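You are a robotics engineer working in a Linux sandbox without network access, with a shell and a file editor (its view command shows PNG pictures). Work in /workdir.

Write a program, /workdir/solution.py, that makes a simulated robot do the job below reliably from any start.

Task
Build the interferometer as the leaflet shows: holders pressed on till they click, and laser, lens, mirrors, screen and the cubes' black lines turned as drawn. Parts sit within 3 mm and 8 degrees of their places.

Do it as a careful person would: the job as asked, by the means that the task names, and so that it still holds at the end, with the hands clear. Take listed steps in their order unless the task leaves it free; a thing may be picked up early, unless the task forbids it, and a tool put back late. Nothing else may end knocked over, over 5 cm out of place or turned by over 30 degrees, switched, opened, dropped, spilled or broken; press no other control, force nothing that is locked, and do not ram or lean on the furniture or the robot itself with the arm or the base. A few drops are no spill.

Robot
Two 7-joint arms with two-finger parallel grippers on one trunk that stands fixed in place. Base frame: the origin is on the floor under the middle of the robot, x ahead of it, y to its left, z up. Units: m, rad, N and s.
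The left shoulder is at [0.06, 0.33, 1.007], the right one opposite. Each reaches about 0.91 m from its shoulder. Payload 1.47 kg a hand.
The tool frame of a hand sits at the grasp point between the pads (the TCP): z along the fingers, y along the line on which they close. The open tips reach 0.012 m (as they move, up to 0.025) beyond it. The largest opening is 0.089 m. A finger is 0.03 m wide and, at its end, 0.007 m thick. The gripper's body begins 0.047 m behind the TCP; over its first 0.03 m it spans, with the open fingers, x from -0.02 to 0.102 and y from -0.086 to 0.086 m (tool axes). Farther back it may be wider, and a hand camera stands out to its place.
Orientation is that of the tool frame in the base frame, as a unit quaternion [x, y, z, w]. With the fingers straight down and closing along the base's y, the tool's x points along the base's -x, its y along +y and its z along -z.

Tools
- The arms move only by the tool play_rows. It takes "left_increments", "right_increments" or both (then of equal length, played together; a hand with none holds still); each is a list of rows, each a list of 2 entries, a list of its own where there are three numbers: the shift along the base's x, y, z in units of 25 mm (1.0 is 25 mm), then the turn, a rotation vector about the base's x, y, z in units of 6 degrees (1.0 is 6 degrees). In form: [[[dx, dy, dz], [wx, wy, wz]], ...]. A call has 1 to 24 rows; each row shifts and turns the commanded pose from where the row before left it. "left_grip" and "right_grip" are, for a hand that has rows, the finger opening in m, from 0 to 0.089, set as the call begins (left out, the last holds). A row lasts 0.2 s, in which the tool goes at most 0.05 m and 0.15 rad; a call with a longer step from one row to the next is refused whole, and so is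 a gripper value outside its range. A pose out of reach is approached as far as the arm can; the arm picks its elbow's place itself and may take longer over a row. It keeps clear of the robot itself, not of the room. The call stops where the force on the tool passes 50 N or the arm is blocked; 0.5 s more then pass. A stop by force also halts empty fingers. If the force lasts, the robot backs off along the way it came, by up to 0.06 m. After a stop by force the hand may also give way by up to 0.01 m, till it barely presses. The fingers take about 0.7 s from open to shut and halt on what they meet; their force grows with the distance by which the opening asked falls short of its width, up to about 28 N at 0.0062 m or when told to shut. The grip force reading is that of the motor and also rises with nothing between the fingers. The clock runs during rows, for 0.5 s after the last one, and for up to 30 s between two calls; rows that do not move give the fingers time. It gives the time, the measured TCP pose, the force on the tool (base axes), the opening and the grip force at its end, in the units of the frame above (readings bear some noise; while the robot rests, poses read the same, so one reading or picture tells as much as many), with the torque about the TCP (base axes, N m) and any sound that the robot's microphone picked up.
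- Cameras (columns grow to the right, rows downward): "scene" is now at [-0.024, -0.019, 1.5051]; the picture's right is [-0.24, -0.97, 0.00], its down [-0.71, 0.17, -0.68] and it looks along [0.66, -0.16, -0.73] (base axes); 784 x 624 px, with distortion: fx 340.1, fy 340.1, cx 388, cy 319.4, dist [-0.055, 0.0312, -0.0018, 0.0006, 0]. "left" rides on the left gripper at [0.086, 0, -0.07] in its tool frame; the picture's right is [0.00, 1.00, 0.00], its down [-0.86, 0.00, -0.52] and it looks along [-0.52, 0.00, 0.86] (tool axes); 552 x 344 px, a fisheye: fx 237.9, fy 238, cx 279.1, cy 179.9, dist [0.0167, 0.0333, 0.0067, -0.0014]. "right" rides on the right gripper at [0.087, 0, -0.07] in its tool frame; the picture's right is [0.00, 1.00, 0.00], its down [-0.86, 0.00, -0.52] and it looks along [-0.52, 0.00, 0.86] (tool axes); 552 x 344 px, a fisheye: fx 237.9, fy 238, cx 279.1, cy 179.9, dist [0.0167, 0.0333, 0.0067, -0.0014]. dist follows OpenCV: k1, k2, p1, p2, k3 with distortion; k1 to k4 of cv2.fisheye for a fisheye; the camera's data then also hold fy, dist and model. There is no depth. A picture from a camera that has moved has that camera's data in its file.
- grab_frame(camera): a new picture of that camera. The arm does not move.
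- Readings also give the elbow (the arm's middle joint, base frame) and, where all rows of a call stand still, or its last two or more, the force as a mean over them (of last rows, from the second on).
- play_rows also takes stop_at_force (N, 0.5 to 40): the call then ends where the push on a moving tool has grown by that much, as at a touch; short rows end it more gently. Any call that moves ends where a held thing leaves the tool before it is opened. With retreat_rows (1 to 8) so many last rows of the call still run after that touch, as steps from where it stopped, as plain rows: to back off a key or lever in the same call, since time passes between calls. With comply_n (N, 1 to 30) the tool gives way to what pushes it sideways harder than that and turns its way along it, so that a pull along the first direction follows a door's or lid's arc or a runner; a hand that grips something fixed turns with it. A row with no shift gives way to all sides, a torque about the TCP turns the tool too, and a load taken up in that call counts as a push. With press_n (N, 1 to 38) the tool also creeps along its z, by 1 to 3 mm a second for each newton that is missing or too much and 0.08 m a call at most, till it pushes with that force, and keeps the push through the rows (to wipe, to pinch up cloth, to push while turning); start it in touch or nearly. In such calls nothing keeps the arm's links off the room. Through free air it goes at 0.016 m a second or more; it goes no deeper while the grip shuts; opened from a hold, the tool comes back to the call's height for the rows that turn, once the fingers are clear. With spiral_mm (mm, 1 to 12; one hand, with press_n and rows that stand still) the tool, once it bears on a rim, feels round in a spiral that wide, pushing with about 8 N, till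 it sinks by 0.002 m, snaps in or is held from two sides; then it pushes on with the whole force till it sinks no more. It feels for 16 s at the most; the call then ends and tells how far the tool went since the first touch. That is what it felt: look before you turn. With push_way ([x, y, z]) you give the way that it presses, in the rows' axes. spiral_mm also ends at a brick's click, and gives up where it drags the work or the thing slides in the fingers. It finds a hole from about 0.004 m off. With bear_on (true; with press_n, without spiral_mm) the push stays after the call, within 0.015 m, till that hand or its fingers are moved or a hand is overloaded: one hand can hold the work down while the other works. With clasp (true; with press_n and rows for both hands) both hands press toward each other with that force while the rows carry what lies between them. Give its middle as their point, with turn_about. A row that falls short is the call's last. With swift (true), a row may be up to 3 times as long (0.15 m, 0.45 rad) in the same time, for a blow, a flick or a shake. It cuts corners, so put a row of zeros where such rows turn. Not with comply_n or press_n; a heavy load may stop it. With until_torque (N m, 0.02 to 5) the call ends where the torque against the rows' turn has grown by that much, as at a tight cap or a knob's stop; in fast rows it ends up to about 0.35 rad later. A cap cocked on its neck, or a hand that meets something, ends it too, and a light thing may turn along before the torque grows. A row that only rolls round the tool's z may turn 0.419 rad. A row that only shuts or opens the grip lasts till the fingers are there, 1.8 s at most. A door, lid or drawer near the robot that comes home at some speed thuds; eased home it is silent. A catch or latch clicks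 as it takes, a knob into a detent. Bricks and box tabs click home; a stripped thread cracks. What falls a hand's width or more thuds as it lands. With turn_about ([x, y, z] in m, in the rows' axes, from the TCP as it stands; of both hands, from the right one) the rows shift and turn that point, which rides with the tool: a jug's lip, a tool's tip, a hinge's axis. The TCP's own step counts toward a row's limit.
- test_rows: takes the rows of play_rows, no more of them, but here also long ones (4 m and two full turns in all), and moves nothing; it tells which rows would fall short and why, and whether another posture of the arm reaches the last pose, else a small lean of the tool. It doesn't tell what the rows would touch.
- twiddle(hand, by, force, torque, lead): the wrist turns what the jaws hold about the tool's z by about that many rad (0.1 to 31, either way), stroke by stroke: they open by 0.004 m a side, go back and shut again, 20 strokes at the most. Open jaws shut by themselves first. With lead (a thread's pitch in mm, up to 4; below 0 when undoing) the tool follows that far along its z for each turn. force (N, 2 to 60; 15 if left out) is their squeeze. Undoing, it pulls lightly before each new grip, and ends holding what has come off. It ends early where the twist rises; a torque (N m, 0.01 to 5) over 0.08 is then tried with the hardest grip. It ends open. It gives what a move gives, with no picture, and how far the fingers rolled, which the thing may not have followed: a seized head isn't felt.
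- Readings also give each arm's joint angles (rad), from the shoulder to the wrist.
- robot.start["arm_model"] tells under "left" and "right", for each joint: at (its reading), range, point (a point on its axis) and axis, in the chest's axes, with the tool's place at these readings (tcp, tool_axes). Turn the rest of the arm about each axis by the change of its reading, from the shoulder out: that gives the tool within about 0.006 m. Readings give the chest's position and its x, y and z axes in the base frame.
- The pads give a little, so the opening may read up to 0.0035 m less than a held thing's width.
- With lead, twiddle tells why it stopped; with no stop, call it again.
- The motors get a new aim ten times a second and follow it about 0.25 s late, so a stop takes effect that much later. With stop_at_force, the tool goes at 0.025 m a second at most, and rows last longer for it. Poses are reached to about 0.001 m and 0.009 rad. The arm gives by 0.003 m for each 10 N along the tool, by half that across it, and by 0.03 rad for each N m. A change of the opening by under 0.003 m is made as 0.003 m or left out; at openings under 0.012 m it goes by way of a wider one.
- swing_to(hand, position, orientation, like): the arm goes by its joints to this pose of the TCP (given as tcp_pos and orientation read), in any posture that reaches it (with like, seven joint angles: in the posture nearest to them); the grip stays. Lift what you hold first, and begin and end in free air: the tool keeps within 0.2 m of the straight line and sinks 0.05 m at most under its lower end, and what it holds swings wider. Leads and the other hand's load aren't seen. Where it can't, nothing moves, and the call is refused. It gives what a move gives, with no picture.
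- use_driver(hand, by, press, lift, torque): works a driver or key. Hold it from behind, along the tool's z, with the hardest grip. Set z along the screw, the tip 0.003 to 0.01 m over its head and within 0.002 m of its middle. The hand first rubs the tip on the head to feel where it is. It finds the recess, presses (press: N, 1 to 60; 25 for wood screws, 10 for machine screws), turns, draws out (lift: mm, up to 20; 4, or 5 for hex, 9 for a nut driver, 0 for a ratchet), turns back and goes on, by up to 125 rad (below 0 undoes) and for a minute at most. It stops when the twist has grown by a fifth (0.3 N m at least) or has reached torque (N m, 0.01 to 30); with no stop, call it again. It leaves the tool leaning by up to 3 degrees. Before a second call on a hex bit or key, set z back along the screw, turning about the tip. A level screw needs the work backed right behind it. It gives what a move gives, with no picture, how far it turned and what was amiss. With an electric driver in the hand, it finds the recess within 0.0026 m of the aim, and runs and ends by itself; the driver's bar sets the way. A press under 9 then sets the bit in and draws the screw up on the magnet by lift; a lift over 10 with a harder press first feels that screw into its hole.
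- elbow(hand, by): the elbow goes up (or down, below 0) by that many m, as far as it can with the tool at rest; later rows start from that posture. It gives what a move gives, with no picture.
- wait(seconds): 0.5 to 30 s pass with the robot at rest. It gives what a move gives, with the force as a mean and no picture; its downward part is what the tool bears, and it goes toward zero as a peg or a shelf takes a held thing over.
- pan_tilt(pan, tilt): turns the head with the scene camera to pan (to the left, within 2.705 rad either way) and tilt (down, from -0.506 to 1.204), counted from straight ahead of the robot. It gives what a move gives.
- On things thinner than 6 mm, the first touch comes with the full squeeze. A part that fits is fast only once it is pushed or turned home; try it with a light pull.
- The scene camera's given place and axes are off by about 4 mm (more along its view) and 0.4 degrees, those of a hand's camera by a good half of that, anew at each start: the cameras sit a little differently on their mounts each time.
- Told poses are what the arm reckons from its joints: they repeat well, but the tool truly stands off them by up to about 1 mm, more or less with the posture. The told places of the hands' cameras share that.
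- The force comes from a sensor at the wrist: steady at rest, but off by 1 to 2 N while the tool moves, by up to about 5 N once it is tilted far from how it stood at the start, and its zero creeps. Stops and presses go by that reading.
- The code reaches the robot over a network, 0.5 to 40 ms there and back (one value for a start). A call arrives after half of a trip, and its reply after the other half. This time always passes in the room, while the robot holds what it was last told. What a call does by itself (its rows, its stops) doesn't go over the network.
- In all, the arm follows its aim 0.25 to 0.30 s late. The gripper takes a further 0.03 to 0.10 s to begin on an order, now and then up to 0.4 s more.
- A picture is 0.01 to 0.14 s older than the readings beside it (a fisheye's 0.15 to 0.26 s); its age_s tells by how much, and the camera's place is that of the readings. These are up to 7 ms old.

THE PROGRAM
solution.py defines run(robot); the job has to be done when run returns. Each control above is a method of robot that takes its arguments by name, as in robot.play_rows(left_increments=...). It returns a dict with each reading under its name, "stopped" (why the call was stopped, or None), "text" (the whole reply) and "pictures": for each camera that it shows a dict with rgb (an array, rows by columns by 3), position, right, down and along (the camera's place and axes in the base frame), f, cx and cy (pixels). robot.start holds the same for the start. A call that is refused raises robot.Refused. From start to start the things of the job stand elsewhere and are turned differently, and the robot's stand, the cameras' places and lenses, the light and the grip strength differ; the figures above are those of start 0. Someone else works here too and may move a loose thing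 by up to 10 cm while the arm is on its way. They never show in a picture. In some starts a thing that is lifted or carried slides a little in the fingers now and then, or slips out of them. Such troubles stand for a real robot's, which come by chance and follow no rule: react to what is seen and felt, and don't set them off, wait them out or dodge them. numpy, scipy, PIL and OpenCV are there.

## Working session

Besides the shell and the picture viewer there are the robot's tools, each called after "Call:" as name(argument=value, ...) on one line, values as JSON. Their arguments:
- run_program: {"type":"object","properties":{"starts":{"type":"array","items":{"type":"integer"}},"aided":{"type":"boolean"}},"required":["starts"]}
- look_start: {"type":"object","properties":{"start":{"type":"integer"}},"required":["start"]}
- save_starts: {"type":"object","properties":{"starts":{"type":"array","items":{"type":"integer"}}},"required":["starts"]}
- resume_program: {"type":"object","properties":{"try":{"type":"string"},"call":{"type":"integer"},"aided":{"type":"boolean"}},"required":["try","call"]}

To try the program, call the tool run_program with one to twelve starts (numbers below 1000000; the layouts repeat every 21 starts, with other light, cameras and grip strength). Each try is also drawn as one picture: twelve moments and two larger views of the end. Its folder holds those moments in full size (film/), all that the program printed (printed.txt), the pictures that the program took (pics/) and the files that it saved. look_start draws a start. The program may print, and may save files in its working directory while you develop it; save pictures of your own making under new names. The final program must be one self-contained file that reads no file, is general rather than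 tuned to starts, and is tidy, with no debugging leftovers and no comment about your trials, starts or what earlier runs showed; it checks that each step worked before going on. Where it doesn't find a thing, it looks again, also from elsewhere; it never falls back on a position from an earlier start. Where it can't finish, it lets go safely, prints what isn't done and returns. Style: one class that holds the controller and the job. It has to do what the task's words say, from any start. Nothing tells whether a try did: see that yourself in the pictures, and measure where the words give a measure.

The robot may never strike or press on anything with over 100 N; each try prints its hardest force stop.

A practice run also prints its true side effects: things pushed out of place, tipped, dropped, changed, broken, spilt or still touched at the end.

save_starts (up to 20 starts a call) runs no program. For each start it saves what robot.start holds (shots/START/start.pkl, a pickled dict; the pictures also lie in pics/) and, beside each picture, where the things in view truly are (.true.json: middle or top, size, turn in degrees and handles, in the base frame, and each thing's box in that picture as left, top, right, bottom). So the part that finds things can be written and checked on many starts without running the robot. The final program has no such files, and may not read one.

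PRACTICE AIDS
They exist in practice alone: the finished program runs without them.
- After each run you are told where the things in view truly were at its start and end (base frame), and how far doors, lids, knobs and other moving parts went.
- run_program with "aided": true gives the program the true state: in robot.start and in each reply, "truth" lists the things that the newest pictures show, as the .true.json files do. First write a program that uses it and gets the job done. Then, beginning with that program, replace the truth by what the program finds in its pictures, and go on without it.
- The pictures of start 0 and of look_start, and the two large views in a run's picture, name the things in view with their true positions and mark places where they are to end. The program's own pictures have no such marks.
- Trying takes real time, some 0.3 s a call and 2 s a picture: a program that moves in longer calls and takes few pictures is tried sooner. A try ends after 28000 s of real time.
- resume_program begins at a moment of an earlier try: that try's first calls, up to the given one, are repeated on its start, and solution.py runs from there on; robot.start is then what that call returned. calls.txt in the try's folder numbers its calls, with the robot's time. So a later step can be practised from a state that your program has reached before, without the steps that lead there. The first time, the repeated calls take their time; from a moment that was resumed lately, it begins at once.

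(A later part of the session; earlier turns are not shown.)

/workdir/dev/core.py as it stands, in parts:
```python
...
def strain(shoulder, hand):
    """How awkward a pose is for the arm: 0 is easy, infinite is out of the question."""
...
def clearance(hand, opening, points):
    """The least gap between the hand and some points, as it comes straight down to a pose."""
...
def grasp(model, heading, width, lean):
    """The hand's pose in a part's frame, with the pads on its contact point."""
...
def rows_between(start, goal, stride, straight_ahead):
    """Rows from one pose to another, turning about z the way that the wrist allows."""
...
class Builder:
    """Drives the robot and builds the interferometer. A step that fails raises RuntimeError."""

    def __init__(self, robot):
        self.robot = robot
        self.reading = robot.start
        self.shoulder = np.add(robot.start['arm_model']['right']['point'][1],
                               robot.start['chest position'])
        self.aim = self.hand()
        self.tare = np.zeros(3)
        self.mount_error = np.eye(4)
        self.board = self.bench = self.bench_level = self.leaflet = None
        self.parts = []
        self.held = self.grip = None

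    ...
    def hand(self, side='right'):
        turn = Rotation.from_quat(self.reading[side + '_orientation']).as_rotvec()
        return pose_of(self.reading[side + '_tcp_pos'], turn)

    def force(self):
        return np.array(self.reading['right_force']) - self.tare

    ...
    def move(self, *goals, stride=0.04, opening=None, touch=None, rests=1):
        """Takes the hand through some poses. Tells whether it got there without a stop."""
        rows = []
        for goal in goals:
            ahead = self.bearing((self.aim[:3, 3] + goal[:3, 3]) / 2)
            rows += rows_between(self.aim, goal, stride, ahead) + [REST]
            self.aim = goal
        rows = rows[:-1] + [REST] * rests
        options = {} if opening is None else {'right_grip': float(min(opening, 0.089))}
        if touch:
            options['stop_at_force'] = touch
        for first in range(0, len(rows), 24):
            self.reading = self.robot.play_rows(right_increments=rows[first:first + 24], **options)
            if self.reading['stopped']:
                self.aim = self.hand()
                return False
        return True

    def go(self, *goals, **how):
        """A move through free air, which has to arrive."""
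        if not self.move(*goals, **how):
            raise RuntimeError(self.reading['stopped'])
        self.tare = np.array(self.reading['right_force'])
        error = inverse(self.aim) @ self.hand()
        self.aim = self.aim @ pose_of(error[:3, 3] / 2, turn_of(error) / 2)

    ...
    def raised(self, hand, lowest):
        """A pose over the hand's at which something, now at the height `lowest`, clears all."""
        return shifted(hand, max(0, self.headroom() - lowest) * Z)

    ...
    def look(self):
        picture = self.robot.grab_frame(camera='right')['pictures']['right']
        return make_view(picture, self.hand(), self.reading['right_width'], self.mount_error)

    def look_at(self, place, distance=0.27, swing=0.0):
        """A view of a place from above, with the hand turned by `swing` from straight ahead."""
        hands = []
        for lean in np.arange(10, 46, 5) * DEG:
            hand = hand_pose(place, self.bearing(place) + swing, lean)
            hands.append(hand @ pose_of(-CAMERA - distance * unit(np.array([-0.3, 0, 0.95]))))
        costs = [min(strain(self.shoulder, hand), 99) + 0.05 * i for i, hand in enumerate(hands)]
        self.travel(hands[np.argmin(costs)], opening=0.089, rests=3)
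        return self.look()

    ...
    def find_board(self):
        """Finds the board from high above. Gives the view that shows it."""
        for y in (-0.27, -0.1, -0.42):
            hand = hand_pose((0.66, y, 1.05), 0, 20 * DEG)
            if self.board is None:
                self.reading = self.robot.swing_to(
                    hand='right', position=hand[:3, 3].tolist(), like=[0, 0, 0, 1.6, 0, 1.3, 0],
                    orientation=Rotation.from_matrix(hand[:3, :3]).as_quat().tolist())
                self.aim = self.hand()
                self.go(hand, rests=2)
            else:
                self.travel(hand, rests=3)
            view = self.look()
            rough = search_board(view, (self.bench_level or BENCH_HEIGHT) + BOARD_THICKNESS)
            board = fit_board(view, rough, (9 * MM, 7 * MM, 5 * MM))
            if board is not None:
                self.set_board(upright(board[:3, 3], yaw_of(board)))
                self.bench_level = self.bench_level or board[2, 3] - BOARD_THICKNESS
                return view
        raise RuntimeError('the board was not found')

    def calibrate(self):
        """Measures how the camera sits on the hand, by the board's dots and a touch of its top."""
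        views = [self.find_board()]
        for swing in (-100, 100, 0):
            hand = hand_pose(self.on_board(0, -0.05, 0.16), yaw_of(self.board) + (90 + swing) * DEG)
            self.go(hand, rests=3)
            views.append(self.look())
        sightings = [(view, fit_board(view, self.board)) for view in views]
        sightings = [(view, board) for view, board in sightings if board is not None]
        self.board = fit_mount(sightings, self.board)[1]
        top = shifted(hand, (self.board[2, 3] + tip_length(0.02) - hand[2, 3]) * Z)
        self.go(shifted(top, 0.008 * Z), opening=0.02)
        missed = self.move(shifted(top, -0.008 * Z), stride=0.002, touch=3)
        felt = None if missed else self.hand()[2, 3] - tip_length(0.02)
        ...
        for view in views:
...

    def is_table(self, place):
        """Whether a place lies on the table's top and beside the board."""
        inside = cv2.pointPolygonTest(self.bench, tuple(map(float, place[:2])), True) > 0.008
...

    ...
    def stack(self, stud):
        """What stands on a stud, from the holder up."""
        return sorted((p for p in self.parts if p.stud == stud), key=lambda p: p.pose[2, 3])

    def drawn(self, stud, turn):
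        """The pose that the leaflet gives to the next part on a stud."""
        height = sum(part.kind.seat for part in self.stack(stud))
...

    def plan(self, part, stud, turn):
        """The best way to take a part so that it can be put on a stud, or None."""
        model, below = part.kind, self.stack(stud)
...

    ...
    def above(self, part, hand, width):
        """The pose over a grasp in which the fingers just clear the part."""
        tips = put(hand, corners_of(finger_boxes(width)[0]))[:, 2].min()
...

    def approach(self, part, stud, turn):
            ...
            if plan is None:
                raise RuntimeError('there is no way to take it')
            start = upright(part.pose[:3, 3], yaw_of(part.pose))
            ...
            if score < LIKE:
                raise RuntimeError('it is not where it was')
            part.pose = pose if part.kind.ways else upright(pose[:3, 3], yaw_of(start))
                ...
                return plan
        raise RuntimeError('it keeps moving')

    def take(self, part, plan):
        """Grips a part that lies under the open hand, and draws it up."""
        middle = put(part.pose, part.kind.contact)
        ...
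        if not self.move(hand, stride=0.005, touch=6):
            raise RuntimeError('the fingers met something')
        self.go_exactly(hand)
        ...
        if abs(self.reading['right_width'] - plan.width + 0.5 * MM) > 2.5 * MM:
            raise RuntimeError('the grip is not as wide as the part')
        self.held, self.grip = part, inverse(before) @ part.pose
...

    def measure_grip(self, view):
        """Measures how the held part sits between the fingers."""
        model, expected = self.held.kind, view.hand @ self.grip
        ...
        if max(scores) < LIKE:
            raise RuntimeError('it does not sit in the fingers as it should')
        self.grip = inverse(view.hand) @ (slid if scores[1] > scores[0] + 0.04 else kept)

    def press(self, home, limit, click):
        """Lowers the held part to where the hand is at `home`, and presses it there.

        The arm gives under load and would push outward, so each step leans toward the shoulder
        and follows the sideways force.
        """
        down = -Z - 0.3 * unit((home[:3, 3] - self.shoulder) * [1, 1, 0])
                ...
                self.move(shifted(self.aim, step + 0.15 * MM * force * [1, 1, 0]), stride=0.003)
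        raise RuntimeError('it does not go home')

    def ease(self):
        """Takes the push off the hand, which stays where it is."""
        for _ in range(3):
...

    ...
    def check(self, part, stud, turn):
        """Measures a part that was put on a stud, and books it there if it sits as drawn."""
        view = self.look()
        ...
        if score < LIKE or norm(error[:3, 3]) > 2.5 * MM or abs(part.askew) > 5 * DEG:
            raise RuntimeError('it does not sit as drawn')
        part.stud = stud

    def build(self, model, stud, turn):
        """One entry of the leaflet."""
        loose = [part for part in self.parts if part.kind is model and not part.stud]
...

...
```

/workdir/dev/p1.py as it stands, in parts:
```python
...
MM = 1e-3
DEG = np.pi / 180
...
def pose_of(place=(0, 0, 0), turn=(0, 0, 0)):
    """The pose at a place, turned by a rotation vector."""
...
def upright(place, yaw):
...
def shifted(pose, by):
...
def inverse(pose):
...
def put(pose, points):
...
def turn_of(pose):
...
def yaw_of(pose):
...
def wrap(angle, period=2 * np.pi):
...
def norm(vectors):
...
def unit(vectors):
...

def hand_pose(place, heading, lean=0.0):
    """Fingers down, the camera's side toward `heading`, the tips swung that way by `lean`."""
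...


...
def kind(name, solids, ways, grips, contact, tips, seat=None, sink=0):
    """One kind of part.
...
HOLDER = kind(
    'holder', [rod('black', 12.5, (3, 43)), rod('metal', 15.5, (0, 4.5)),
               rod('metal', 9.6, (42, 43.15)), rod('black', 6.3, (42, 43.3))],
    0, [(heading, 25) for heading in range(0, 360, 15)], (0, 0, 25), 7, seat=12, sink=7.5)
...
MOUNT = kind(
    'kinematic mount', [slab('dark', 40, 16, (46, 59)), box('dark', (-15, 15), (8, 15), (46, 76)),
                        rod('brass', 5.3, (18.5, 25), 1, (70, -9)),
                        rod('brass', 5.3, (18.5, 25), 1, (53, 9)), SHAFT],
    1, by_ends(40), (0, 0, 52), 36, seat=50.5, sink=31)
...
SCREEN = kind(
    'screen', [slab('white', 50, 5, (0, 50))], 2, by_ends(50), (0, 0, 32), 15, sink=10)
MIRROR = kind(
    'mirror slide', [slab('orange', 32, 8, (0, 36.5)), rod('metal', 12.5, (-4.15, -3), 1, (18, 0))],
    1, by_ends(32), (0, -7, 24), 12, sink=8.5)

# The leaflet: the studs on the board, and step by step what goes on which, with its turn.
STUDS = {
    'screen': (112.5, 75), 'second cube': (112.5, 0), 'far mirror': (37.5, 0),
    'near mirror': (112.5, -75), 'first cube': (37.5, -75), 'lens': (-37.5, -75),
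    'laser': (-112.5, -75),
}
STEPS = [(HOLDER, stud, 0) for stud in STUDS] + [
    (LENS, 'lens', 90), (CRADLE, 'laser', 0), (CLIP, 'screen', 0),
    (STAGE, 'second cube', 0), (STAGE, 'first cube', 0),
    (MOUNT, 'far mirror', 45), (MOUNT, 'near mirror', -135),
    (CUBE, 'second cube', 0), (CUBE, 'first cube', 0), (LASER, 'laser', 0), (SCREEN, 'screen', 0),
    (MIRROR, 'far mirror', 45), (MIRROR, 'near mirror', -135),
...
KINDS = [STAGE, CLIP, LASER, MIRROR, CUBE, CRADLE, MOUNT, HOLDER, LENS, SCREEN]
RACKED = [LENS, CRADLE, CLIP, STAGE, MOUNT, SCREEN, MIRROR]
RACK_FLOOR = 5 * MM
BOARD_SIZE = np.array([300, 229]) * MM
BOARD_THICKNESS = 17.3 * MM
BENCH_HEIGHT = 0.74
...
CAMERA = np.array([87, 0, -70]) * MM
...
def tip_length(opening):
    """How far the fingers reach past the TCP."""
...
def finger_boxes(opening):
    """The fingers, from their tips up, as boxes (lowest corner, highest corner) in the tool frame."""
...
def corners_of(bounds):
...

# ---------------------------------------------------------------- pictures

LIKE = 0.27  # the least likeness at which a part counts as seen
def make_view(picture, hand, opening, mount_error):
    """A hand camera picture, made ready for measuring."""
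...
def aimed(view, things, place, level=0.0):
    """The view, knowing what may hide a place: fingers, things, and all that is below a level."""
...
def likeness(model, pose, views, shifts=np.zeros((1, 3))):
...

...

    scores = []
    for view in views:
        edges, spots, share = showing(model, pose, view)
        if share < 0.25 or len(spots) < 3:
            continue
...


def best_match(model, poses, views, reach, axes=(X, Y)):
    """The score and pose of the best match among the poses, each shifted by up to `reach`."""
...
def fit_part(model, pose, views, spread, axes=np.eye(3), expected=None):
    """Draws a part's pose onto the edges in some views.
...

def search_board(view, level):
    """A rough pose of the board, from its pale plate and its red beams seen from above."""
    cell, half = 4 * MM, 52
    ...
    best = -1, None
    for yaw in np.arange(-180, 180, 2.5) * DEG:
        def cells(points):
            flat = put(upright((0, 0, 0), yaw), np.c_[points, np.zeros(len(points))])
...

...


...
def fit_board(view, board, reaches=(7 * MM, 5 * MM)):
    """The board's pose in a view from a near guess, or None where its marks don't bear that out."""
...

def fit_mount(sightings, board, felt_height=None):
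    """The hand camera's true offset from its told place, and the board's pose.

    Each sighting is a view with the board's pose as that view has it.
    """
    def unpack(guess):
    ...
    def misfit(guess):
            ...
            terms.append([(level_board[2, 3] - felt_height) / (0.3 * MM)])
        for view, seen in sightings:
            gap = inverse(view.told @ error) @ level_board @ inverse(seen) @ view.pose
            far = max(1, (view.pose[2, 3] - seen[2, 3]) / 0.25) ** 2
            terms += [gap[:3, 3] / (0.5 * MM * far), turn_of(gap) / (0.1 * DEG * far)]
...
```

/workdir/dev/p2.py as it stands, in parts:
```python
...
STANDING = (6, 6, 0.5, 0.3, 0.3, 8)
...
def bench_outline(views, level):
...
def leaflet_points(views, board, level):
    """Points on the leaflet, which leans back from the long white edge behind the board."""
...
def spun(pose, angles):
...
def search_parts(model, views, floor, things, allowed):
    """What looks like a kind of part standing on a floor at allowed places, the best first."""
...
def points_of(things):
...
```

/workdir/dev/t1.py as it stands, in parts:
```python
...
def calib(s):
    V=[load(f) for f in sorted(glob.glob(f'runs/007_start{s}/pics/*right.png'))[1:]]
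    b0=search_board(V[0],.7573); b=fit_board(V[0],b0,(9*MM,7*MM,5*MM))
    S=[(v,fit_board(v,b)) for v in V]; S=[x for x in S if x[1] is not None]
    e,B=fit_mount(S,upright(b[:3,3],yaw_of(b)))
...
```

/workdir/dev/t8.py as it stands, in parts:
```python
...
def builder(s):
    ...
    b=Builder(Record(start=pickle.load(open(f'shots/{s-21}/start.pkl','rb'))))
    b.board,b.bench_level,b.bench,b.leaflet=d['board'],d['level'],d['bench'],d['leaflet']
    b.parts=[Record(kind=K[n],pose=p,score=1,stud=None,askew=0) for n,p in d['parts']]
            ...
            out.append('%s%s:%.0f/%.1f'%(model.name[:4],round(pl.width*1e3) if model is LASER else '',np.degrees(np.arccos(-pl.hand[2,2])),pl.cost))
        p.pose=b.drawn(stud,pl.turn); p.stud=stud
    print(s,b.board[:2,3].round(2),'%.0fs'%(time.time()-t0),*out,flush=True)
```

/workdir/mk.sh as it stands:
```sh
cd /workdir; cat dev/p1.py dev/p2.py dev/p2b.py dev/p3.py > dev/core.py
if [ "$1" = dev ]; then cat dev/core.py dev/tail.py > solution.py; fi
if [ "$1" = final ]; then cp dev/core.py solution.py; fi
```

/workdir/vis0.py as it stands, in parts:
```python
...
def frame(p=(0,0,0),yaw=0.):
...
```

View /workdir/v/a.png

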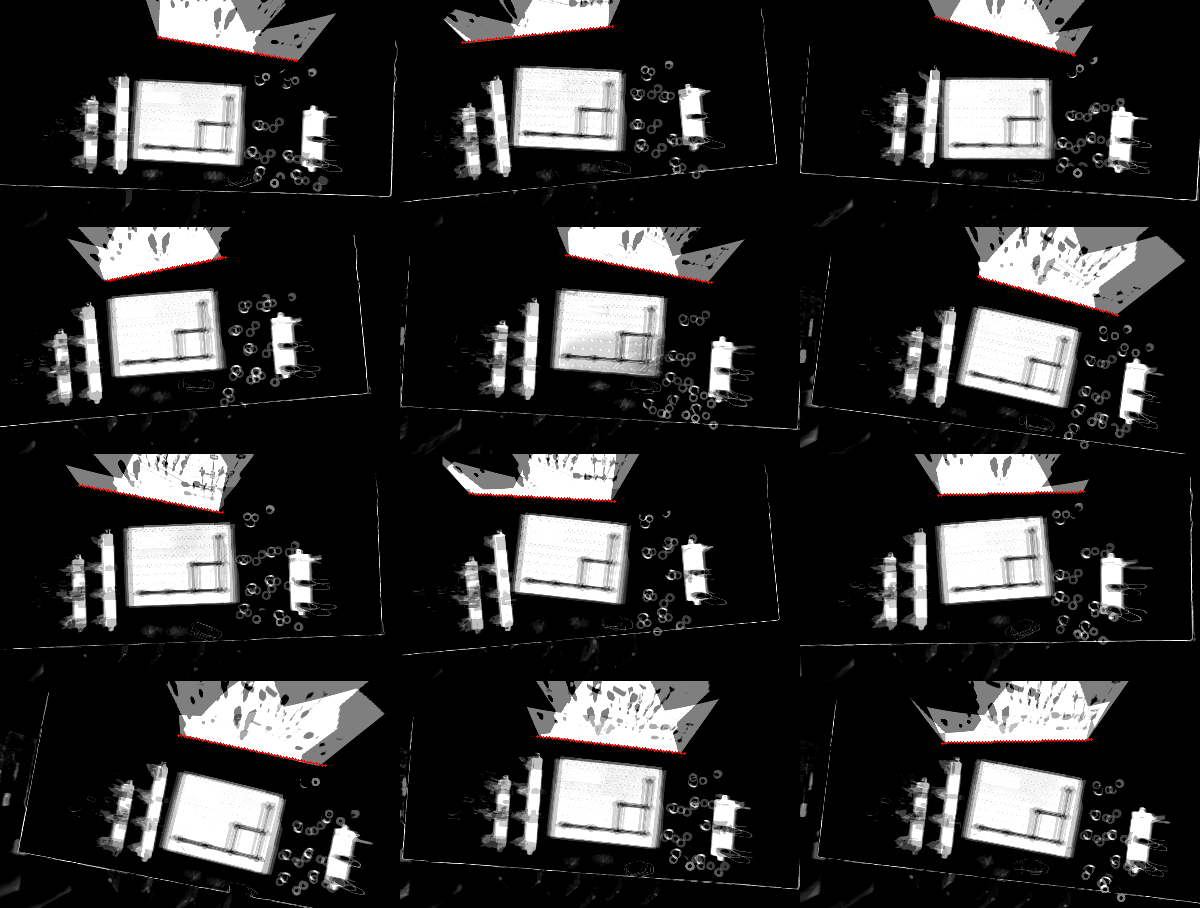

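```bash
cd /workdir && python3 - <<'EOF'
p=open('dev/p1.py').read()
p=p.replace('''def search_board(view, level):
    """A rough pose of the board, from its pale plate and its red beams seen from above."""''','''def search_board(view, level, yaws):
    """A rough pose of the board, from its pale plate and its red beams seen from above."""''')
p=p.replace("    for yaw in np.arange(-180, 180, 2.5) * DEG:\n        def cells","    for yaw in yaws:\n        def cells")
open('dev/p1.py','w').write(p)
EOF
sed -i 's/search_board(V\[0\],.7573)/search_board(V[0],.7573,np.arange(-130,-60,2.5)*DEG)/' dev/t1.py
cat > dev/p3.py <<'EOF'


# ---------------------------------------------------------------- the job

REST = [[0.0, 0.0, 0.0], [0.0, 0.0, 0.0]]
PLAY = 14 * MM  # how much wider than a part the fingers open
TRIES = 6


class Builder:
    """Drives the robot and builds the interferometer. A step that fails raises RuntimeError."""

    def __init__(self, robot):
        self.robot = robot
        self.reading = robot.start
        self.shoulder = np.add(robot.start['arm_model']['right']['point'][1],
                               robot.start['chest position'])
        self.aim = self.hand()
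        self.tare = np.zeros(3)
        self.mount_error = np.eye(4)
        self.level = BENCH_HEIGHT
        self.board = self.bench = self.leaflet = None
        self.parts = []
        self.held = self.grip = self.width = None

    # ------------------------------------------------------------ moving

    def hand(self, side='right'):
        turn = Rotation.from_quat(self.reading[side + '_orientation']).as_rotvec()
        return pose_of(self.reading[side + '_tcp_pos'], turn)

    def force(self):
        return np.array(self.reading['right_force']) - self.tare

    def bearing(self, place):
        return np.arctan2(*(place - self.shoulder)[1::-1])

    def move(self, *goals, stride=0.04, opening=None, touch=None, rests=1):
        """Takes the hand through some poses. Tells whether it got there without a stop."""
        rows = []
        for goal in goals:
            ahead = self.bearing((self.aim[:3, 3] + goal[:3, 3]) / 2)
            rows += rows_between(self.aim, goal, stride, ahead) + [REST]
            self.aim = goal
        rows = rows[:-1] + [REST] * rests
        options = {'right_grip': float(min(opening, 0.089))} if opening and not self.held else {}
        if touch:
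            options['stop_at_force'] = touch
        for first in range(0, len(rows), 24):
            self.reading = self.robot.play_rows(right_increments=rows[first:first + 24], **options)
            if self.reading['stopped']:
                self.aim = self.hand()
                return False
        return True

    def go(self, *goals, **how):
        """A move through free air, which has to arrive."""
        if not self.move(*goals, **how):
            raise RuntimeError(self.reading['stopped'])
        self.tare = np.array(self.reading['right_force'])
        error = inverse(self.aim) @ self.hand()
        self.aim = self.aim @ pose_of(error[:3, 3] / 2, turn_of(error) / 2)

    def go_exactly(self, goal, **how):
        for _ in range(3):
            self.go(goal, **how)
            error = inverse(goal) @ self.hand()
            if norm(error[:3, 3]) < 0.8 * MM and norm(turn_of(error)) < 0.45 * DEG:
                return

    def set_fingers(self, opening):
        self.reading = self.robot.play_rows(
            right_increments=[REST] * 3, right_grip=float(min(opening, 0.089)))

    def others(self, part=None):
        return [other for other in self.parts if other is not part and other is not self.held]

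    def raised(self, hand, lowest):
        """A pose over the hand's at which something, now at the height `lowest`, clears all."""
        top = points_of(self.others())[:, 2].max(initial=self.level + 0.085)
        return shifted(hand, max(0, top + 0.015 - lowest) * Z)

    def clear(self, hand):
        """A pose over the hand's at which the fingers and what they hold are above all things."""
        points = put(hand, corners_of(finger_boxes(0.03)[0]))
        if self.held:
            points = np.vstack([points, put(hand @ self.grip, self.held.kind.edges[:, :3])])
        return self.raised(hand, points[:, 2].min())

    def travel(self, goal, **how):
        """Up, across and down to a pose."""
        ends = [(self.clear(end), end) for end in (self.aim, goal)]
        self.go(*[over for over, end in ends if over[2, 3] > end[2, 3] + MM], goal, **how)

    # ------------------------------------------------------------ looking

    def look(self):
        """A view from where the hand is. It also follows the board, where that shows."""
        picture = self.robot.grab_frame(camera='right')['pictures']['right']
        view = make_view(picture, self.hand(), self.reading['right_width'], self.mount_error)
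        top, view.board, yaws = self.level + BOARD_THICKNESS, None, np.arange(-180, 180, 2.5) * DEG
        if self.board is not None:
            view.board = fit_board(view, upright((*self.board[:2, 3], top), yaw_of(self.board)))
            yaws = yaws[np.abs(wrap(yaws - yaw_of(self.board))) < 45 * DEG]
        if view.board is None:
            view.board = fit_board(view, search_board(view, top, yaws), (9 * MM, 7 * MM, 5 * MM))
        if view.board is not None:
            self.set_board(view.board)
        return view

    def set_board(self, board):
        for part in self.parts:
            if part.stud:
                part.pose = board @ inverse(self.board) @ part.pose
        self.board = board

    def look_at(self, place, distance=0.27, swing=0.0):
        """A view of a place from above, with the hand turned by `swing` from straight ahead."""
        hands = []
        for lean in np.arange(10, 46, 5) * DEG:
            hand = hand_pose(place, self.bearing(place) + swing, lean)
            hands.append(hand @ pose_of(-CAMERA - distance * unit(np.array([-0.3, 0, 0.95]))))
        costs = [min(strain(self.shoulder, hand), 99) + 0.05 * i for i, hand in enumerate(hands)]
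        self.travel(self.clear(hands[np.argmin(costs)]), opening=0.089, rests=3)
        return self.look()

    def on_board(self, x, y, z=0.0):
        return put(self.board, np.array([x, y, z]))

    def find_board(self):
        """Finds the board from high above. Gives the view that shows it."""
        for y in (-0.27, -0.1, -0.42):
            self.travel(hand_pose((0.66, y, 1.05), 0, 20 * DEG), opening=0.089, rests=3)
            view = self.look()
            if view.board is not None:
                return view
        raise RuntimeError('the board was not found')

    def calibrate(self):
        """Measures how the camera sits on the hand, by the board's dots and a touch of its top."""
        views = [self.find_board()]
        board = upright(self.board[:3, 3], yaw_of(self.board))
        for swing in (-100, 100, 0):
            hand = hand_pose(put(board, np.array([0, -0.05, 0.16])),
                             yaw_of(board) + (90 + swing) * DEG)
            self.go(hand, rests=3)
            views.append(self.look())
        if any(view.board is None or norm((view.board - board)[:3, 3]) > 0.015 for view in views):
            raise RuntimeError('the views of the board disagree')
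        seen = fit_mount(views, board)[1][2, 3]
        top = shifted(hand, (seen + tip_length(0.02) - hand[2, 3]) * Z)
        self.go(shifted(top, 0.011 * Z), opening=0.02)
        self.move(shifted(top, -0.006 * Z), stride=0.002, touch=3)
        felt = self.hand()[2, 3] - tip_length(0.02)
        error, self.board = fit_mount(views, board, felt if abs(felt - seen) < 4 * MM else None)
        self.mount_error, self.level = error, self.board[2, 3] - BOARD_THICKNESS
        for view in views:
            view.pose = view.told @ error
        return views

    def is_table(self, place):
        """Whether a place lies on the table's top and beside the board."""
        inside = cv2.pointPolygonTest(self.bench, tuple(map(float, place[:2])), True) > 0.008
        return inside and (np.abs(put(inverse(self.board), place)[:2]) > BOARD_SIZE / 2).any()

    def loose(self, model):
        return [part for part in self.parts if part.kind is model and not part.stud]

    def missing(self, model):
        return (sum(step[0] is model for step in STEPS)
                - sum(part.kind is model for part in self.parts))

    def search(self, model, views):
        """Adds what the views show of a kind's missing parts."""
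        mirrors = np.array([part.pose[:2, 3] for part in self.loose(MIRROR)])

        def allowed(place):
            if model is SCREEN and len(mirrors) and norm(mirrors - place[:2]).min() > 0.13:
                return False
            return self.is_table(place)

        floor = self.level + (RACK_FLOOR if model in RACKED else 0)
        self.parts += search_parts(model, views, floor, self.parts, allowed)[:self.missing(model)]

    def survey(self, views=()):
        """Looks over the table around the board, from more than one side while parts are missing."""
        for swing in (0, 70 * DEG, -70 * DEG):
            views = list(views) + [
                self.look_at(self.on_board(x, y), swing=swing)
                for x, y in ((-0.25, 0.02), (-0.03, -0.15), (0.28, -0.08), (0.24, 0.1))]
            if self.bench is None:
                self.bench = bench_outline(views, self.level)
                self.leaflet = leaflet_points(views, self.board, self.level)
            for model in KINDS:
                if self.missing(model):
                    self.search(model, views)
            if not any(self.missing(model) for model in KINDS):
                return

    # ------------------------------------------------------------ planning

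    def stack(self, stud):
        """What stands on a stud, from the holder up."""
        return sorted((p for p in self.parts if p.stud == stud), key=lambda p: p.pose[2, 3])

    def drawn(self, stud, turn):
        """The pose that the leaflet gives to the next part on a stud."""
        height = sum(part.kind.seat for part in self.stack(stud))
        place = self.on_board(*np.multiply(STUDS[stud], MM)) + height * Z
        return upright(place, yaw_of(self.board) + turn * DEG)

    def obstacles(self, part):
        """Points on all that the hand must keep clear of while it handles a part."""
        rim = np.linspace(-1, 1, 61)[:, None, None] * np.array([X, X, Y, Y]) + [Y, -Y, X, -X]
        edge = put(self.board, rim.reshape(-1, 3) * [*BOARD_SIZE / 2, 0]) - 4 * MM * Z
        return np.vstack([self.leaflet, edge, points_of(self.others(part))])

    def effort(self, pose, hand, width, points):
        """How hard it is to hold a part at a pose, with the hand as given in the part's frame."""
        hand = pose @ hand
        effort = max(strain(self.shoulder, h) for h in (hand, self.raised(hand, pose[2, 3])))
        if effort == np.inf:
            return effort
        own = norm((points - pose[:3, 3])[:, :2]) < 0.033
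        own &= points[:, 2] < pose[2, 3] + 0.026
        if clearance(hand, width, points[own]) < 0.8 * MM:
            return np.inf
        gap = clearance(hand, width + PLAY, points[~own])
        return np.inf if gap < 2 * MM else effort + (max(0, 12 * MM - gap) / (4 * MM)) ** 2

    def best_turn(self, model, stud, turn, hand, width, points):
        """Of the turns that look as drawn, the one that is easiest to reach, after its effort."""
        count = model.ways or 12
        return min((self.effort(self.drawn(stud, way), hand, width, points), way)
                   for way in turn + np.arange(count) * 360 / count)

    def plan(self, part, stud, turn):
        """The best way to take a part so that it can be put on a stud, or None."""
        model, points, best = part.kind, self.obstacles(part), Record(cost=np.inf)
        start = upright(part.pose[:3, 3], yaw_of(part.pose))
        for lean in np.arange(0, 46, 2.5) * DEG:
            for heading, width in model.grips:
                hand, cost = grasp(model, heading, width, lean), lean / (8 * DEG)
                if cost < best.cost:
                    cost += self.effort(start, hand, width, points)
                if cost < best.cost:
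                    cost += self.best_turn(model, stud, turn, hand, width, points)[0]
                if cost < best.cost:
                    best = Record(cost=cost, hand=hand, width=width)
        return best if best.cost < np.inf else None

    def choose(self, model, stud, turn):
        """The part to put on a stud: one that is there already, else the farthest in reach."""
        if self.missing(model):
            self.survey()
        place = self.drawn(stud, turn)[:3, 3]
        for part in sorted(self.loose(model), key=lambda part: (
                norm(part.pose[:3, 3] - place) > 0.04, -norm((part.pose[:3, 3] - self.shoulder)[:2]))):
            if self.plan(part, stud, turn):
                return part
        raise RuntimeError('none was found that can be taken')

    # ------------------------------------------------------------ handling

    def above(self, part, hand):
        """The pose over a grasp in which the fingers just clear the part."""
        tips = put(hand, corners_of(finger_boxes(self.width)[0]))[:, 2].min()
        return shifted(hand, (part.pose[2, 3] + part.kind.height + 0.018 - tips) * Z)

    def approach(self, part, stud, turn):
        """Brings the open hand over a part and measures it there. Gives the grasp for it."""
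        for _ in range(4):
            plan = self.plan(part, stud, turn)
            if plan is None:
                raise RuntimeError('there is no way to take it')
            start, self.width = upright(part.pose[:3, 3], yaw_of(part.pose)), plan.width
            self.travel(self.above(part, start @ plan.hand), opening=self.width + PLAY, rests=3)
            board, view = self.board, self.look()
            spread = (6, 6, 0.5, 2, 0.5, 8) if part.kind is MOUNT else STANDING
            guesses = spun(start, (0, 180) if part.kind is MIRROR else (0,))
            score, pose = max((locate(part.kind, guess, [view], self.others(part), 0.008, 10, spread)
                               for guess in guesses), key=lambda match: match[0])
            if score < LIKE:
                self.forget(part)
                raise RuntimeError('it is not where it was')
            part.pose = pose if part.kind.ways else upright(pose[:3, 3], yaw_of(start))
            if is_near(start, part.pose) and is_near(board, self.board):
                return plan.hand
        raise RuntimeError('it keeps moving')

    def forget(self, part):
        self.parts = [other for other in self.parts if other is not part]

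    def is_gripping(self):
        return abs(self.reading['right_width'] - self.width) < 2.5 * MM

    def take(self, part, hand):
        """Grips a part that lies under the open hand, and draws it up."""
        middle = put(part.pose, part.kind.contact)
        hand = upright(middle, yaw_of(part.pose)) @ pose_of(-part.kind.contact) @ hand
        self.go_exactly(shifted(self.above(part, hand), -0.012 * Z))
        if not self.move(hand, stride=0.005, touch=6):
            raise RuntimeError('the fingers met something')
        self.go_exactly(hand)
        before = self.hand()
        self.set_fingers(self.width - 0.01)
        if not self.is_gripping():
            self.set_fingers(self.width + PLAY)
            raise RuntimeError('the grip is not as wide as the part')
        self.held, self.grip = part, inverse(before) @ part.pose
        self.grip = shifted(self.grip, -put(self.grip, part.kind.contact)[1] * Y)
        self.go(shifted(hand, (part.kind.sink + 0.002) * Z), stride=0.008)

    def measure_grip(self, view):
        """Measures how the held part sits between the fingers."""
        model, expected = self.held.kind, view.hand @ self.grip
        axes, views = view.hand[:3, :3], [aimed(view, [], expected[:3, 3])]
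        pivot = pose_of(put(expected, model.contact))
        poses = [pivot @ pose_of(turn=angle * DEG * axes[:, 1]) @ inverse(pivot) @ expected
                 for angle in range(-12, 13, 3)]
        slid = best_match(model, poses, views, 0.008, axes.T[::2])[1]
        slid = fit_part(model, slid, views, (4, 0.3, 4, 0.3, 5, 1), axes)
        kept = fit_part(model, expected, views, (0.7, 0.3, 0.7, 0.3, 0.7, 1), axes)
        scores = [likeness(model, pose, views)[0] for pose in (kept, slid)]
        if max(scores) < LIKE:
            raise RuntimeError('it does not sit in the fingers as it should')
        self.grip = inverse(view.hand) @ (slid if scores[1] > scores[0] + 0.15 else kept)

    def press(self, home, limit, click):
        """Lowers the held part to where the hand is at `home`, and presses it there.

        The arm gives under load and would push outward, so each step leans toward the shoulder
        and follows the sideways force.
        """
        down = -Z - 0.3 * unit((home[:3, 3] - self.shoulder) * [1, 1, 0])
        for _ in range(20):
            force, short = self.force(), self.hand()[2, 3] - home[2, 3]
            if 'snap' in self.reading['text'] or (not click and short < 2.5 * MM and force[2] > 6):
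                return
            if force[2] > limit or short < -0.015 or not self.is_gripping():
                break
            if force[2] < 2 and short > 3 * MM:
                self.move(shifted(self.aim, -(short + MM) * Z), stride=0.004, touch=4)
            else:
                step = (5 * MM if force[2] < 25 else 3 * MM) * down
                if not self.move(shifted(self.aim, step + 0.15 * MM * force * [1, 1, 0]),
                                 stride=0.003) and 'snap' not in self.reading['text']:
                    break
        raise RuntimeError('it does not go home')

    def ease(self):
        """Takes the push off the hand, which stays where it is."""
        for _ in range(3):
            if norm(self.force()) > 3:
                self.move(self.hand(), stride=0.006)

    def seat(self, stud, turn):
        """The pose in which the next part goes onto what stands on a stud."""
        goal, below = self.drawn(stud, turn), self.stack(stud)
        if len(below) < 2:
            return goal
        post = below[-1]
        return upright(put(post.pose, post.kind.seat * Z), yaw_of(goal) + post.askew)

    def hand_for(self, pose, height=0.0):
        """The hand's pose that has the held part at some height over a pose."""
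        return shifted(pose, height * Z) @ inverse(self.grip)

    def carry(self, stud, turn):
        """Brings the held part over a stud and measures both. Gives the turn to put it in with."""
        model = self.held.kind
        for _ in range(4):
            effort, way = self.best_turn(model, stud, turn, inverse(self.grip), self.width,
                                         self.obstacles(self.held))
            if effort == np.inf:
                raise RuntimeError('it cannot be put in as it is held')
            hover = self.hand_for(self.seat(stud, way), model.sink + 0.022)
            self.travel(hover, stride=0.03, rests=3)
            view = self.look()
            self.measure_grip(view)
            if view.board is None:
                self.find_board()
            elif is_near(hover, self.hand_for(self.seat(stud, way), model.sink + 0.022)):
                return way
        raise RuntimeError('it keeps moving')

    def fit(self, stud, turn):
        """Seats the held part on the stud under it, turns it as drawn and lets go."""
        part, seat, goal = self.held, self.seat(stud, turn), self.drawn(stud, turn)
        self.go_exactly(self.hand_for(seat, part.kind.sink + 0.004), stride=0.01)
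        self.press(self.hand_for(seat), 43 if part.kind is HOLDER else 18, part.kind is HOLDER)
        self.ease()
        twist = wrap(yaw_of(goal) - yaw_of(seat))
        if abs(twist) > 1.5 * DEG:
            axis = pose_of(goal[:3, 3])
            self.move(axis @ upright((0, 0, 0), twist) @ inverse(axis) @ self.aim)
        self.set_fingers(self.width + PLAY)
        self.held, part.pose = None, goal
        self.aim = self.hand()
        self.go(self.above(part, self.aim), stride=0.012, rests=3)

    def check(self, part, stud, turn):
        """Measures a part that was put on a stud, and books it there if it sits as drawn."""
        view = self.look()
        goal = self.drawn(stud, turn)
        score, part.pose = locate(part.kind, goal, [view], self.others(part), 0.004, 10,
                                  (0.7, 0.7, 3, 0.5, 0.5, 8))
        error = inverse(goal) @ part.pose
        part.askew = yaw_of(error) if part.kind.ways else 0.0
        if score < LIKE or norm(error[:3, 3]) > 3.5 * MM or abs(part.askew) > 5 * DEG:
            raise RuntimeError('it does not sit as drawn')
        part.stud = stud

    def recover(self):
        """Gets the hand clear after a mishap."""
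        self.ease()
        if self.held and not self.is_gripping():
            self.forget(self.held)
            self.held = None
        self.aim = self.hand()
        self.go(self.clear(self.aim), stride=0.012)

    def insist(self, what, action, *arguments):
        """Does something, and tries it again where it goes wrong."""
        for _ in range(TRIES):
            try:
                return action(*arguments)
            except RuntimeError as trouble:
                print(f'{what}: {trouble}')
                self.recover()
        raise RuntimeError(f'gave up on {what}')

    def build(self, model, stud, turn):
        """One entry of the leaflet."""
        if not self.held:
            part = self.choose(model, stud, turn)
            self.take(part, self.approach(part, stud, turn))
        part, turn = self.held, self.carry(stud, turn)
        self.fit(stud, turn)
        self.check(part, stud, turn)

    def get_ready(self):
        """Parks the left hand, and brings the right one over the table with its elbow up."""
        parked = hand_pose((0.36, 0.42, 1.1), np.pi)
        self.robot.play_rows(left_increments=rows_between(self.hand('left'), parked, 0.04, np.pi))
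        hand = hand_pose((0.66, -0.27, 1.05), 0, 20 * DEG)
        self.reading = self.robot.swing_to(
            hand='right', position=hand[:3, 3].tolist(), like=[0, 0, 0, 1.6, 0, 1.3, 0],
            orientation=Rotation.from_matrix(hand[:3, :3]).as_quat().tolist())
        self.aim = self.hand()

    def run(self):
        self.get_ready()
        self.survey(self.insist('the board', self.calibrate))
        for model, stud, turn in STEPS:
            self.insist(f'the {model.name} at the {stud}', self.build, model, stud, turn)
        self.look_at(self.on_board(0, -0.02), 0.33)


def run(robot):
    Builder(robot).run()
EOF
python3 - <<'EOF'
p=open('/workdir/dev/p1.py').read()
p=p.replace('''def fit_mount(sightings, board, felt_height=None):
    """The hand camera's true offset from its told place, and the board's pose.

    Each sighting is a view with the board's pose as that view has it.
    """''','''def fit_mount(views, board, felt_height=None):
    """The hand camera's true offset from its told place, and the board's pose, from views of it."""''')
p=p.replace('''        for view, seen in sightings:
            gap = inverse(view.told @ error) @ level_board @ inverse(seen) @ view.pose
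            far = max(1, (view.pose[2, 3] - seen[2, 3]) / 0.25) ** 2''','''        for view in views:
            gap = inverse(view.told @ error) @ level_board @ inverse(view.board) @ view.pose
            far = max(1, (view.pose[2, 3] - board[2, 3]) / 0.25) ** 2''')
p=p.replace('''def hand_pose(''','''def is_near(one, other):
    change = inverse(one) @ other
    return norm(change[:3, 3]) < 4 * MM and norm(turn_of(change)) < 6 * DEG


def hand_pose(''')
open('/workdir/dev/p1.py','w').write(p)
t=open('/workdir/dev/t1.py').read()
t=t.replace("S=[(v,fit_board(v,b)) for v in V]; S=[x for x in S if x[1] is not None]","for v in V: v.board=fit_board(v,b)\n    S=[v for v in V if v.board is not None]")
open('/workdir/dev/t1.py','w').write(t)
t=open('/workdir/dev/t8.py').read()
t=t.replace("b.bench_level","b.level").replace("p.pose=b.drawn(stud,pl.turn); p.stud=stud","p.pose=b.drawn(stud,turn); p.stud=stud")
open('/workdir/dev/t8.py','w').write(t)
EOF
cat > dev/tail.py <<'EOF'


# ---- development tail
import pickle, time, os, traceback, copy
LOG = open('log.txt', 'w')
LOOKS = []
def log(*a):
    LOG.write(' '.join(str(x) for x in a) + '\n'); LOG.flush()
def fmt(p): return '(%.1f %.1f %.1f | %.1f %.1f %.1f)' % (*p[:3, 3] / MM, *turn_of(p) / DEG)
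def fl(v, n=1): return '[' + ' '.join('%.*f' % (n, x) for x in v) + ']'
def snapshot(b):
    d = {k: copy.deepcopy(v) for k, v in vars(b).items() if k not in ('robot', 'reading', 'parts', 'held', 'leaflet')}
    d['parts'] = [dict(vars(p), kind=p.kind.name, held=p is b.held) for p in b.parts]
    return d
class Spy:
    def __init__(s, robot): s.r = robot; s.start = robot.start; s.Refused = robot.Refused; s.n = 0; s.truth = None
    def __getattr__(s, name):
        def call(**kw):
            r = getattr(s.r, name)(**kw); s.n += 1; b = s.b
            if name == 'grab_frame':
                LOOKS.append(dict(snapshot(b), call=s.n, hand=b.hand(), opening=b.reading['right_width'], truth=r.get('truth'), step=STEP[0], phase=STEP[1]))
                log('  #%d look %d' % (s.n, len(LOOKS) - 1))
            elif 'right_tcp_pos' in r:
                extra = [l for l in r['text'].split('\n') if not l.startswith(('left', 'right', 'chest', 'head', 'time', 'truth', 'stops so'))]
                e = np.array(r['right_tcp_pos']) - b.aim[:3, 3]
                log('  #%d t%.0f' % (s.n, r['time_s']), len(kw.get('right_increments', [])), fl(np.array(r['right_tcp_pos']) / MM), 'e', fl(e / MM), 'F', fl(r['right_force']), 'M', fl(r['right_torque'], 2), 'w%.1f' % (r['right_width'] / MM), 'T' if 'stop_at_force' in kw else '', ' '.join(extra).replace('(right hand): the force on the tool changed by as much as was asked', 'TOUCH').split('; the commanded')[0][:200], 'SNAP' if 'snap' in r['text'] else '')
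            return r
        return call
STEP = ['', '']
_likeness = likeness
def likeness(model, pose, views, shifts=None):
    if shifts is not None: return _likeness(model, pose, views, shifts)
    r = _likeness(model, pose, views)
    if STEP[1] == 'carry': log('    like', '%.2f' % r[0])
    return r
_locate = locate
def locate(model, pose, views, *a, **k):
    s, p = _locate(model, pose, views, *a, **k)
    if len(views) == 1: log('    locate', model.name, '%.2f' % s, fmt(inverse(pose) @ p))
    return s, p
def traced(name):
    f = getattr(Builder, name)
    def g(self, *a, **k):
        if name == 'build': STEP[0] = a[0].name + '@' + a[1]; log('==', STEP[0])
        elif name not in ('measure_grip', 'set_board', 'plan', 'ease'): log('-', name); STEP[1] = name
        grip, board = self.grip, self.board
        try: r = f(self, *a, **k)
        except RuntimeError as e:
            if name in ('build', 'calibrate'): log('!!', STEP, e)
            raise
        if name == 'measure_grip': log('    grip change', fl(turn_of(self.grip @ inverse(grip)) / DEG), 'contact', fl((put(self.grip, self.held.kind.contact) - put(grip, self.held.kind.contact)) / MM))
        if name == 'set_board' and board is not None: log('    board', fmt(inverse(board) @ self.board))
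        if name == 'approach': log('    plan lean %.0f width %.1f' % (np.degrees(np.arccos(-r[2, 2])), self.width / MM))
        if name == 'calibrate': log('    mount', fmt(self.mount_error), 'board', fmt(self.board))
        if name == 'survey': log('    parts', *['%s:%.2f' % (p.kind.name[:7], p.score) for p in self.parts])
        return r
    setattr(Builder, name, g)
for _n in 'build approach take carry fit press check measure_grip set_board calibrate survey recover'.split():
    if hasattr(Builder, _n): traced(_n)
def run(robot):
    spy = Spy(robot); b = spy.b = Builder(spy); t = time.time()
    try: b.run()
    except Exception: log(traceback.format_exc()); print(traceback.format_exc()[-200:])
    pickle.dump(dict(looks=LOOKS, leaflet=b.leaflet), open('looks.pkl', 'wb'))
    print('real %.0f s, cpu %.0f s, calls %d' % (time.time() - t, time.process_time(), spy.n))
EOF
sh mk.sh dev; export OMP_NUM_THREADS=1 OPENBLAS_NUM_THREADS=1; (python3 dev/t8.py 21 22 23  > v/o1.txt & python3 dev/t8.py 24 25 32 > v/o2.txt; wait); cat v/o1.txt v/o2.txt
```

```text
21 [ 0.69 -0.22] 12s hold:18/2.5 hold:18/2.3 hold:0/0.0 hold:0/0.1 hold:0/0.0 hold:0/0.0 hold:0/0.0 lens:15/2.2 lase:28/6.3 scre:5/0.8 cube:30/4.5 cube:0/0.2 kine:13/1.7 kine:5/9.0 beam:2/0.5 beam:2/0.8 lase60:0/1.5 scre:5/0.6 mirr:0/0.1 mirr:0/0.6
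22 [ 0.73 -0.16] 13s hold:20/2.5 hold:8/1.0 hold:8/0.9 hold:0/0.0 hold:0/0.0 hold:0/0.0 hold:0/0.0 lens:20/2.8 lase:32/6.1 scre:15/2.1 cube:38/5.3 cube:0/0.2 kine:18/2.3 kine:20/8.1 beam:2/0.3 beam:2/0.5 lase18:23/3.5 scre:15/1.9 mirr:2/0.4 mirr:0/0.7
23 [ 0.7  -0.24] 10s hold:25/3.3 hold:5/0.7 hold:0/0.0 hold:0/0.0 hold:0/0.0 hold:0/0.0 hold:0/0.0 lens:15/2.3 lase:30/7.2 scre:10/1.3 cube:32/4.6 cube:0/0.3 kine:15/2.0 kine:2/0.9 beam:0/6.0 beam:0/0.8 lase18:2/1.5 scre:10/1.3 mirr:0/0.1 mirr:0/0.6
24 [ 0.74 -0.15] 29s hold:20/2.6 hold:18/2.2 hold:2/0.4 hold:0/0.0 hold:0/0.1 hold:0/0.0 hold:0/0.0 lens:23/3.3 lase:32/8.9 scre:20/2.7 cube:5/0.7 cube:40/6.3 kine:23/3.0 kine:10/1.9 beam:2/2.0 beam:0/0.5 lase60:2/3.6 scre:20/2.5 mirr:5/0.7 mirr:0/0.6
25 [ 0.74 -0.28] 15s hold:15/1.9 hold:0/0.0 hold:0/0.0 hold:0/0.0 hold:0/0.0 hold:0/0.0 hold:0/0.0 lens:13/1.8 lase:25/6.0 scre:18/2.3 cube:30/4.9 cube:0/0.2 kine:10/1.4 kine:0/0.6 beam:2/0.5 beam:2/0.3 lase60:15/9.8 scre:15/2.1 mirr:0/0.1 mirr:0/0.6
32 [ 0.67 -0.32] 6s hold:5/0.6 hold:0/0.0 hold:0/0.0 hold:0/0.0 hold:0/0.0 hold:0/0.0 hold:0/0.0 lens:2/0.8 lase:15/4.3 scre:2/0.4 cube:20/2.9 cube:0/0.2 kine:0/0.2 kine:0/1.2 beam:2/0.4 beam:0/0.3 lase18:43/7.7 scre:0/0.1 mirr:0/0.1 mirr:0/0.6
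```

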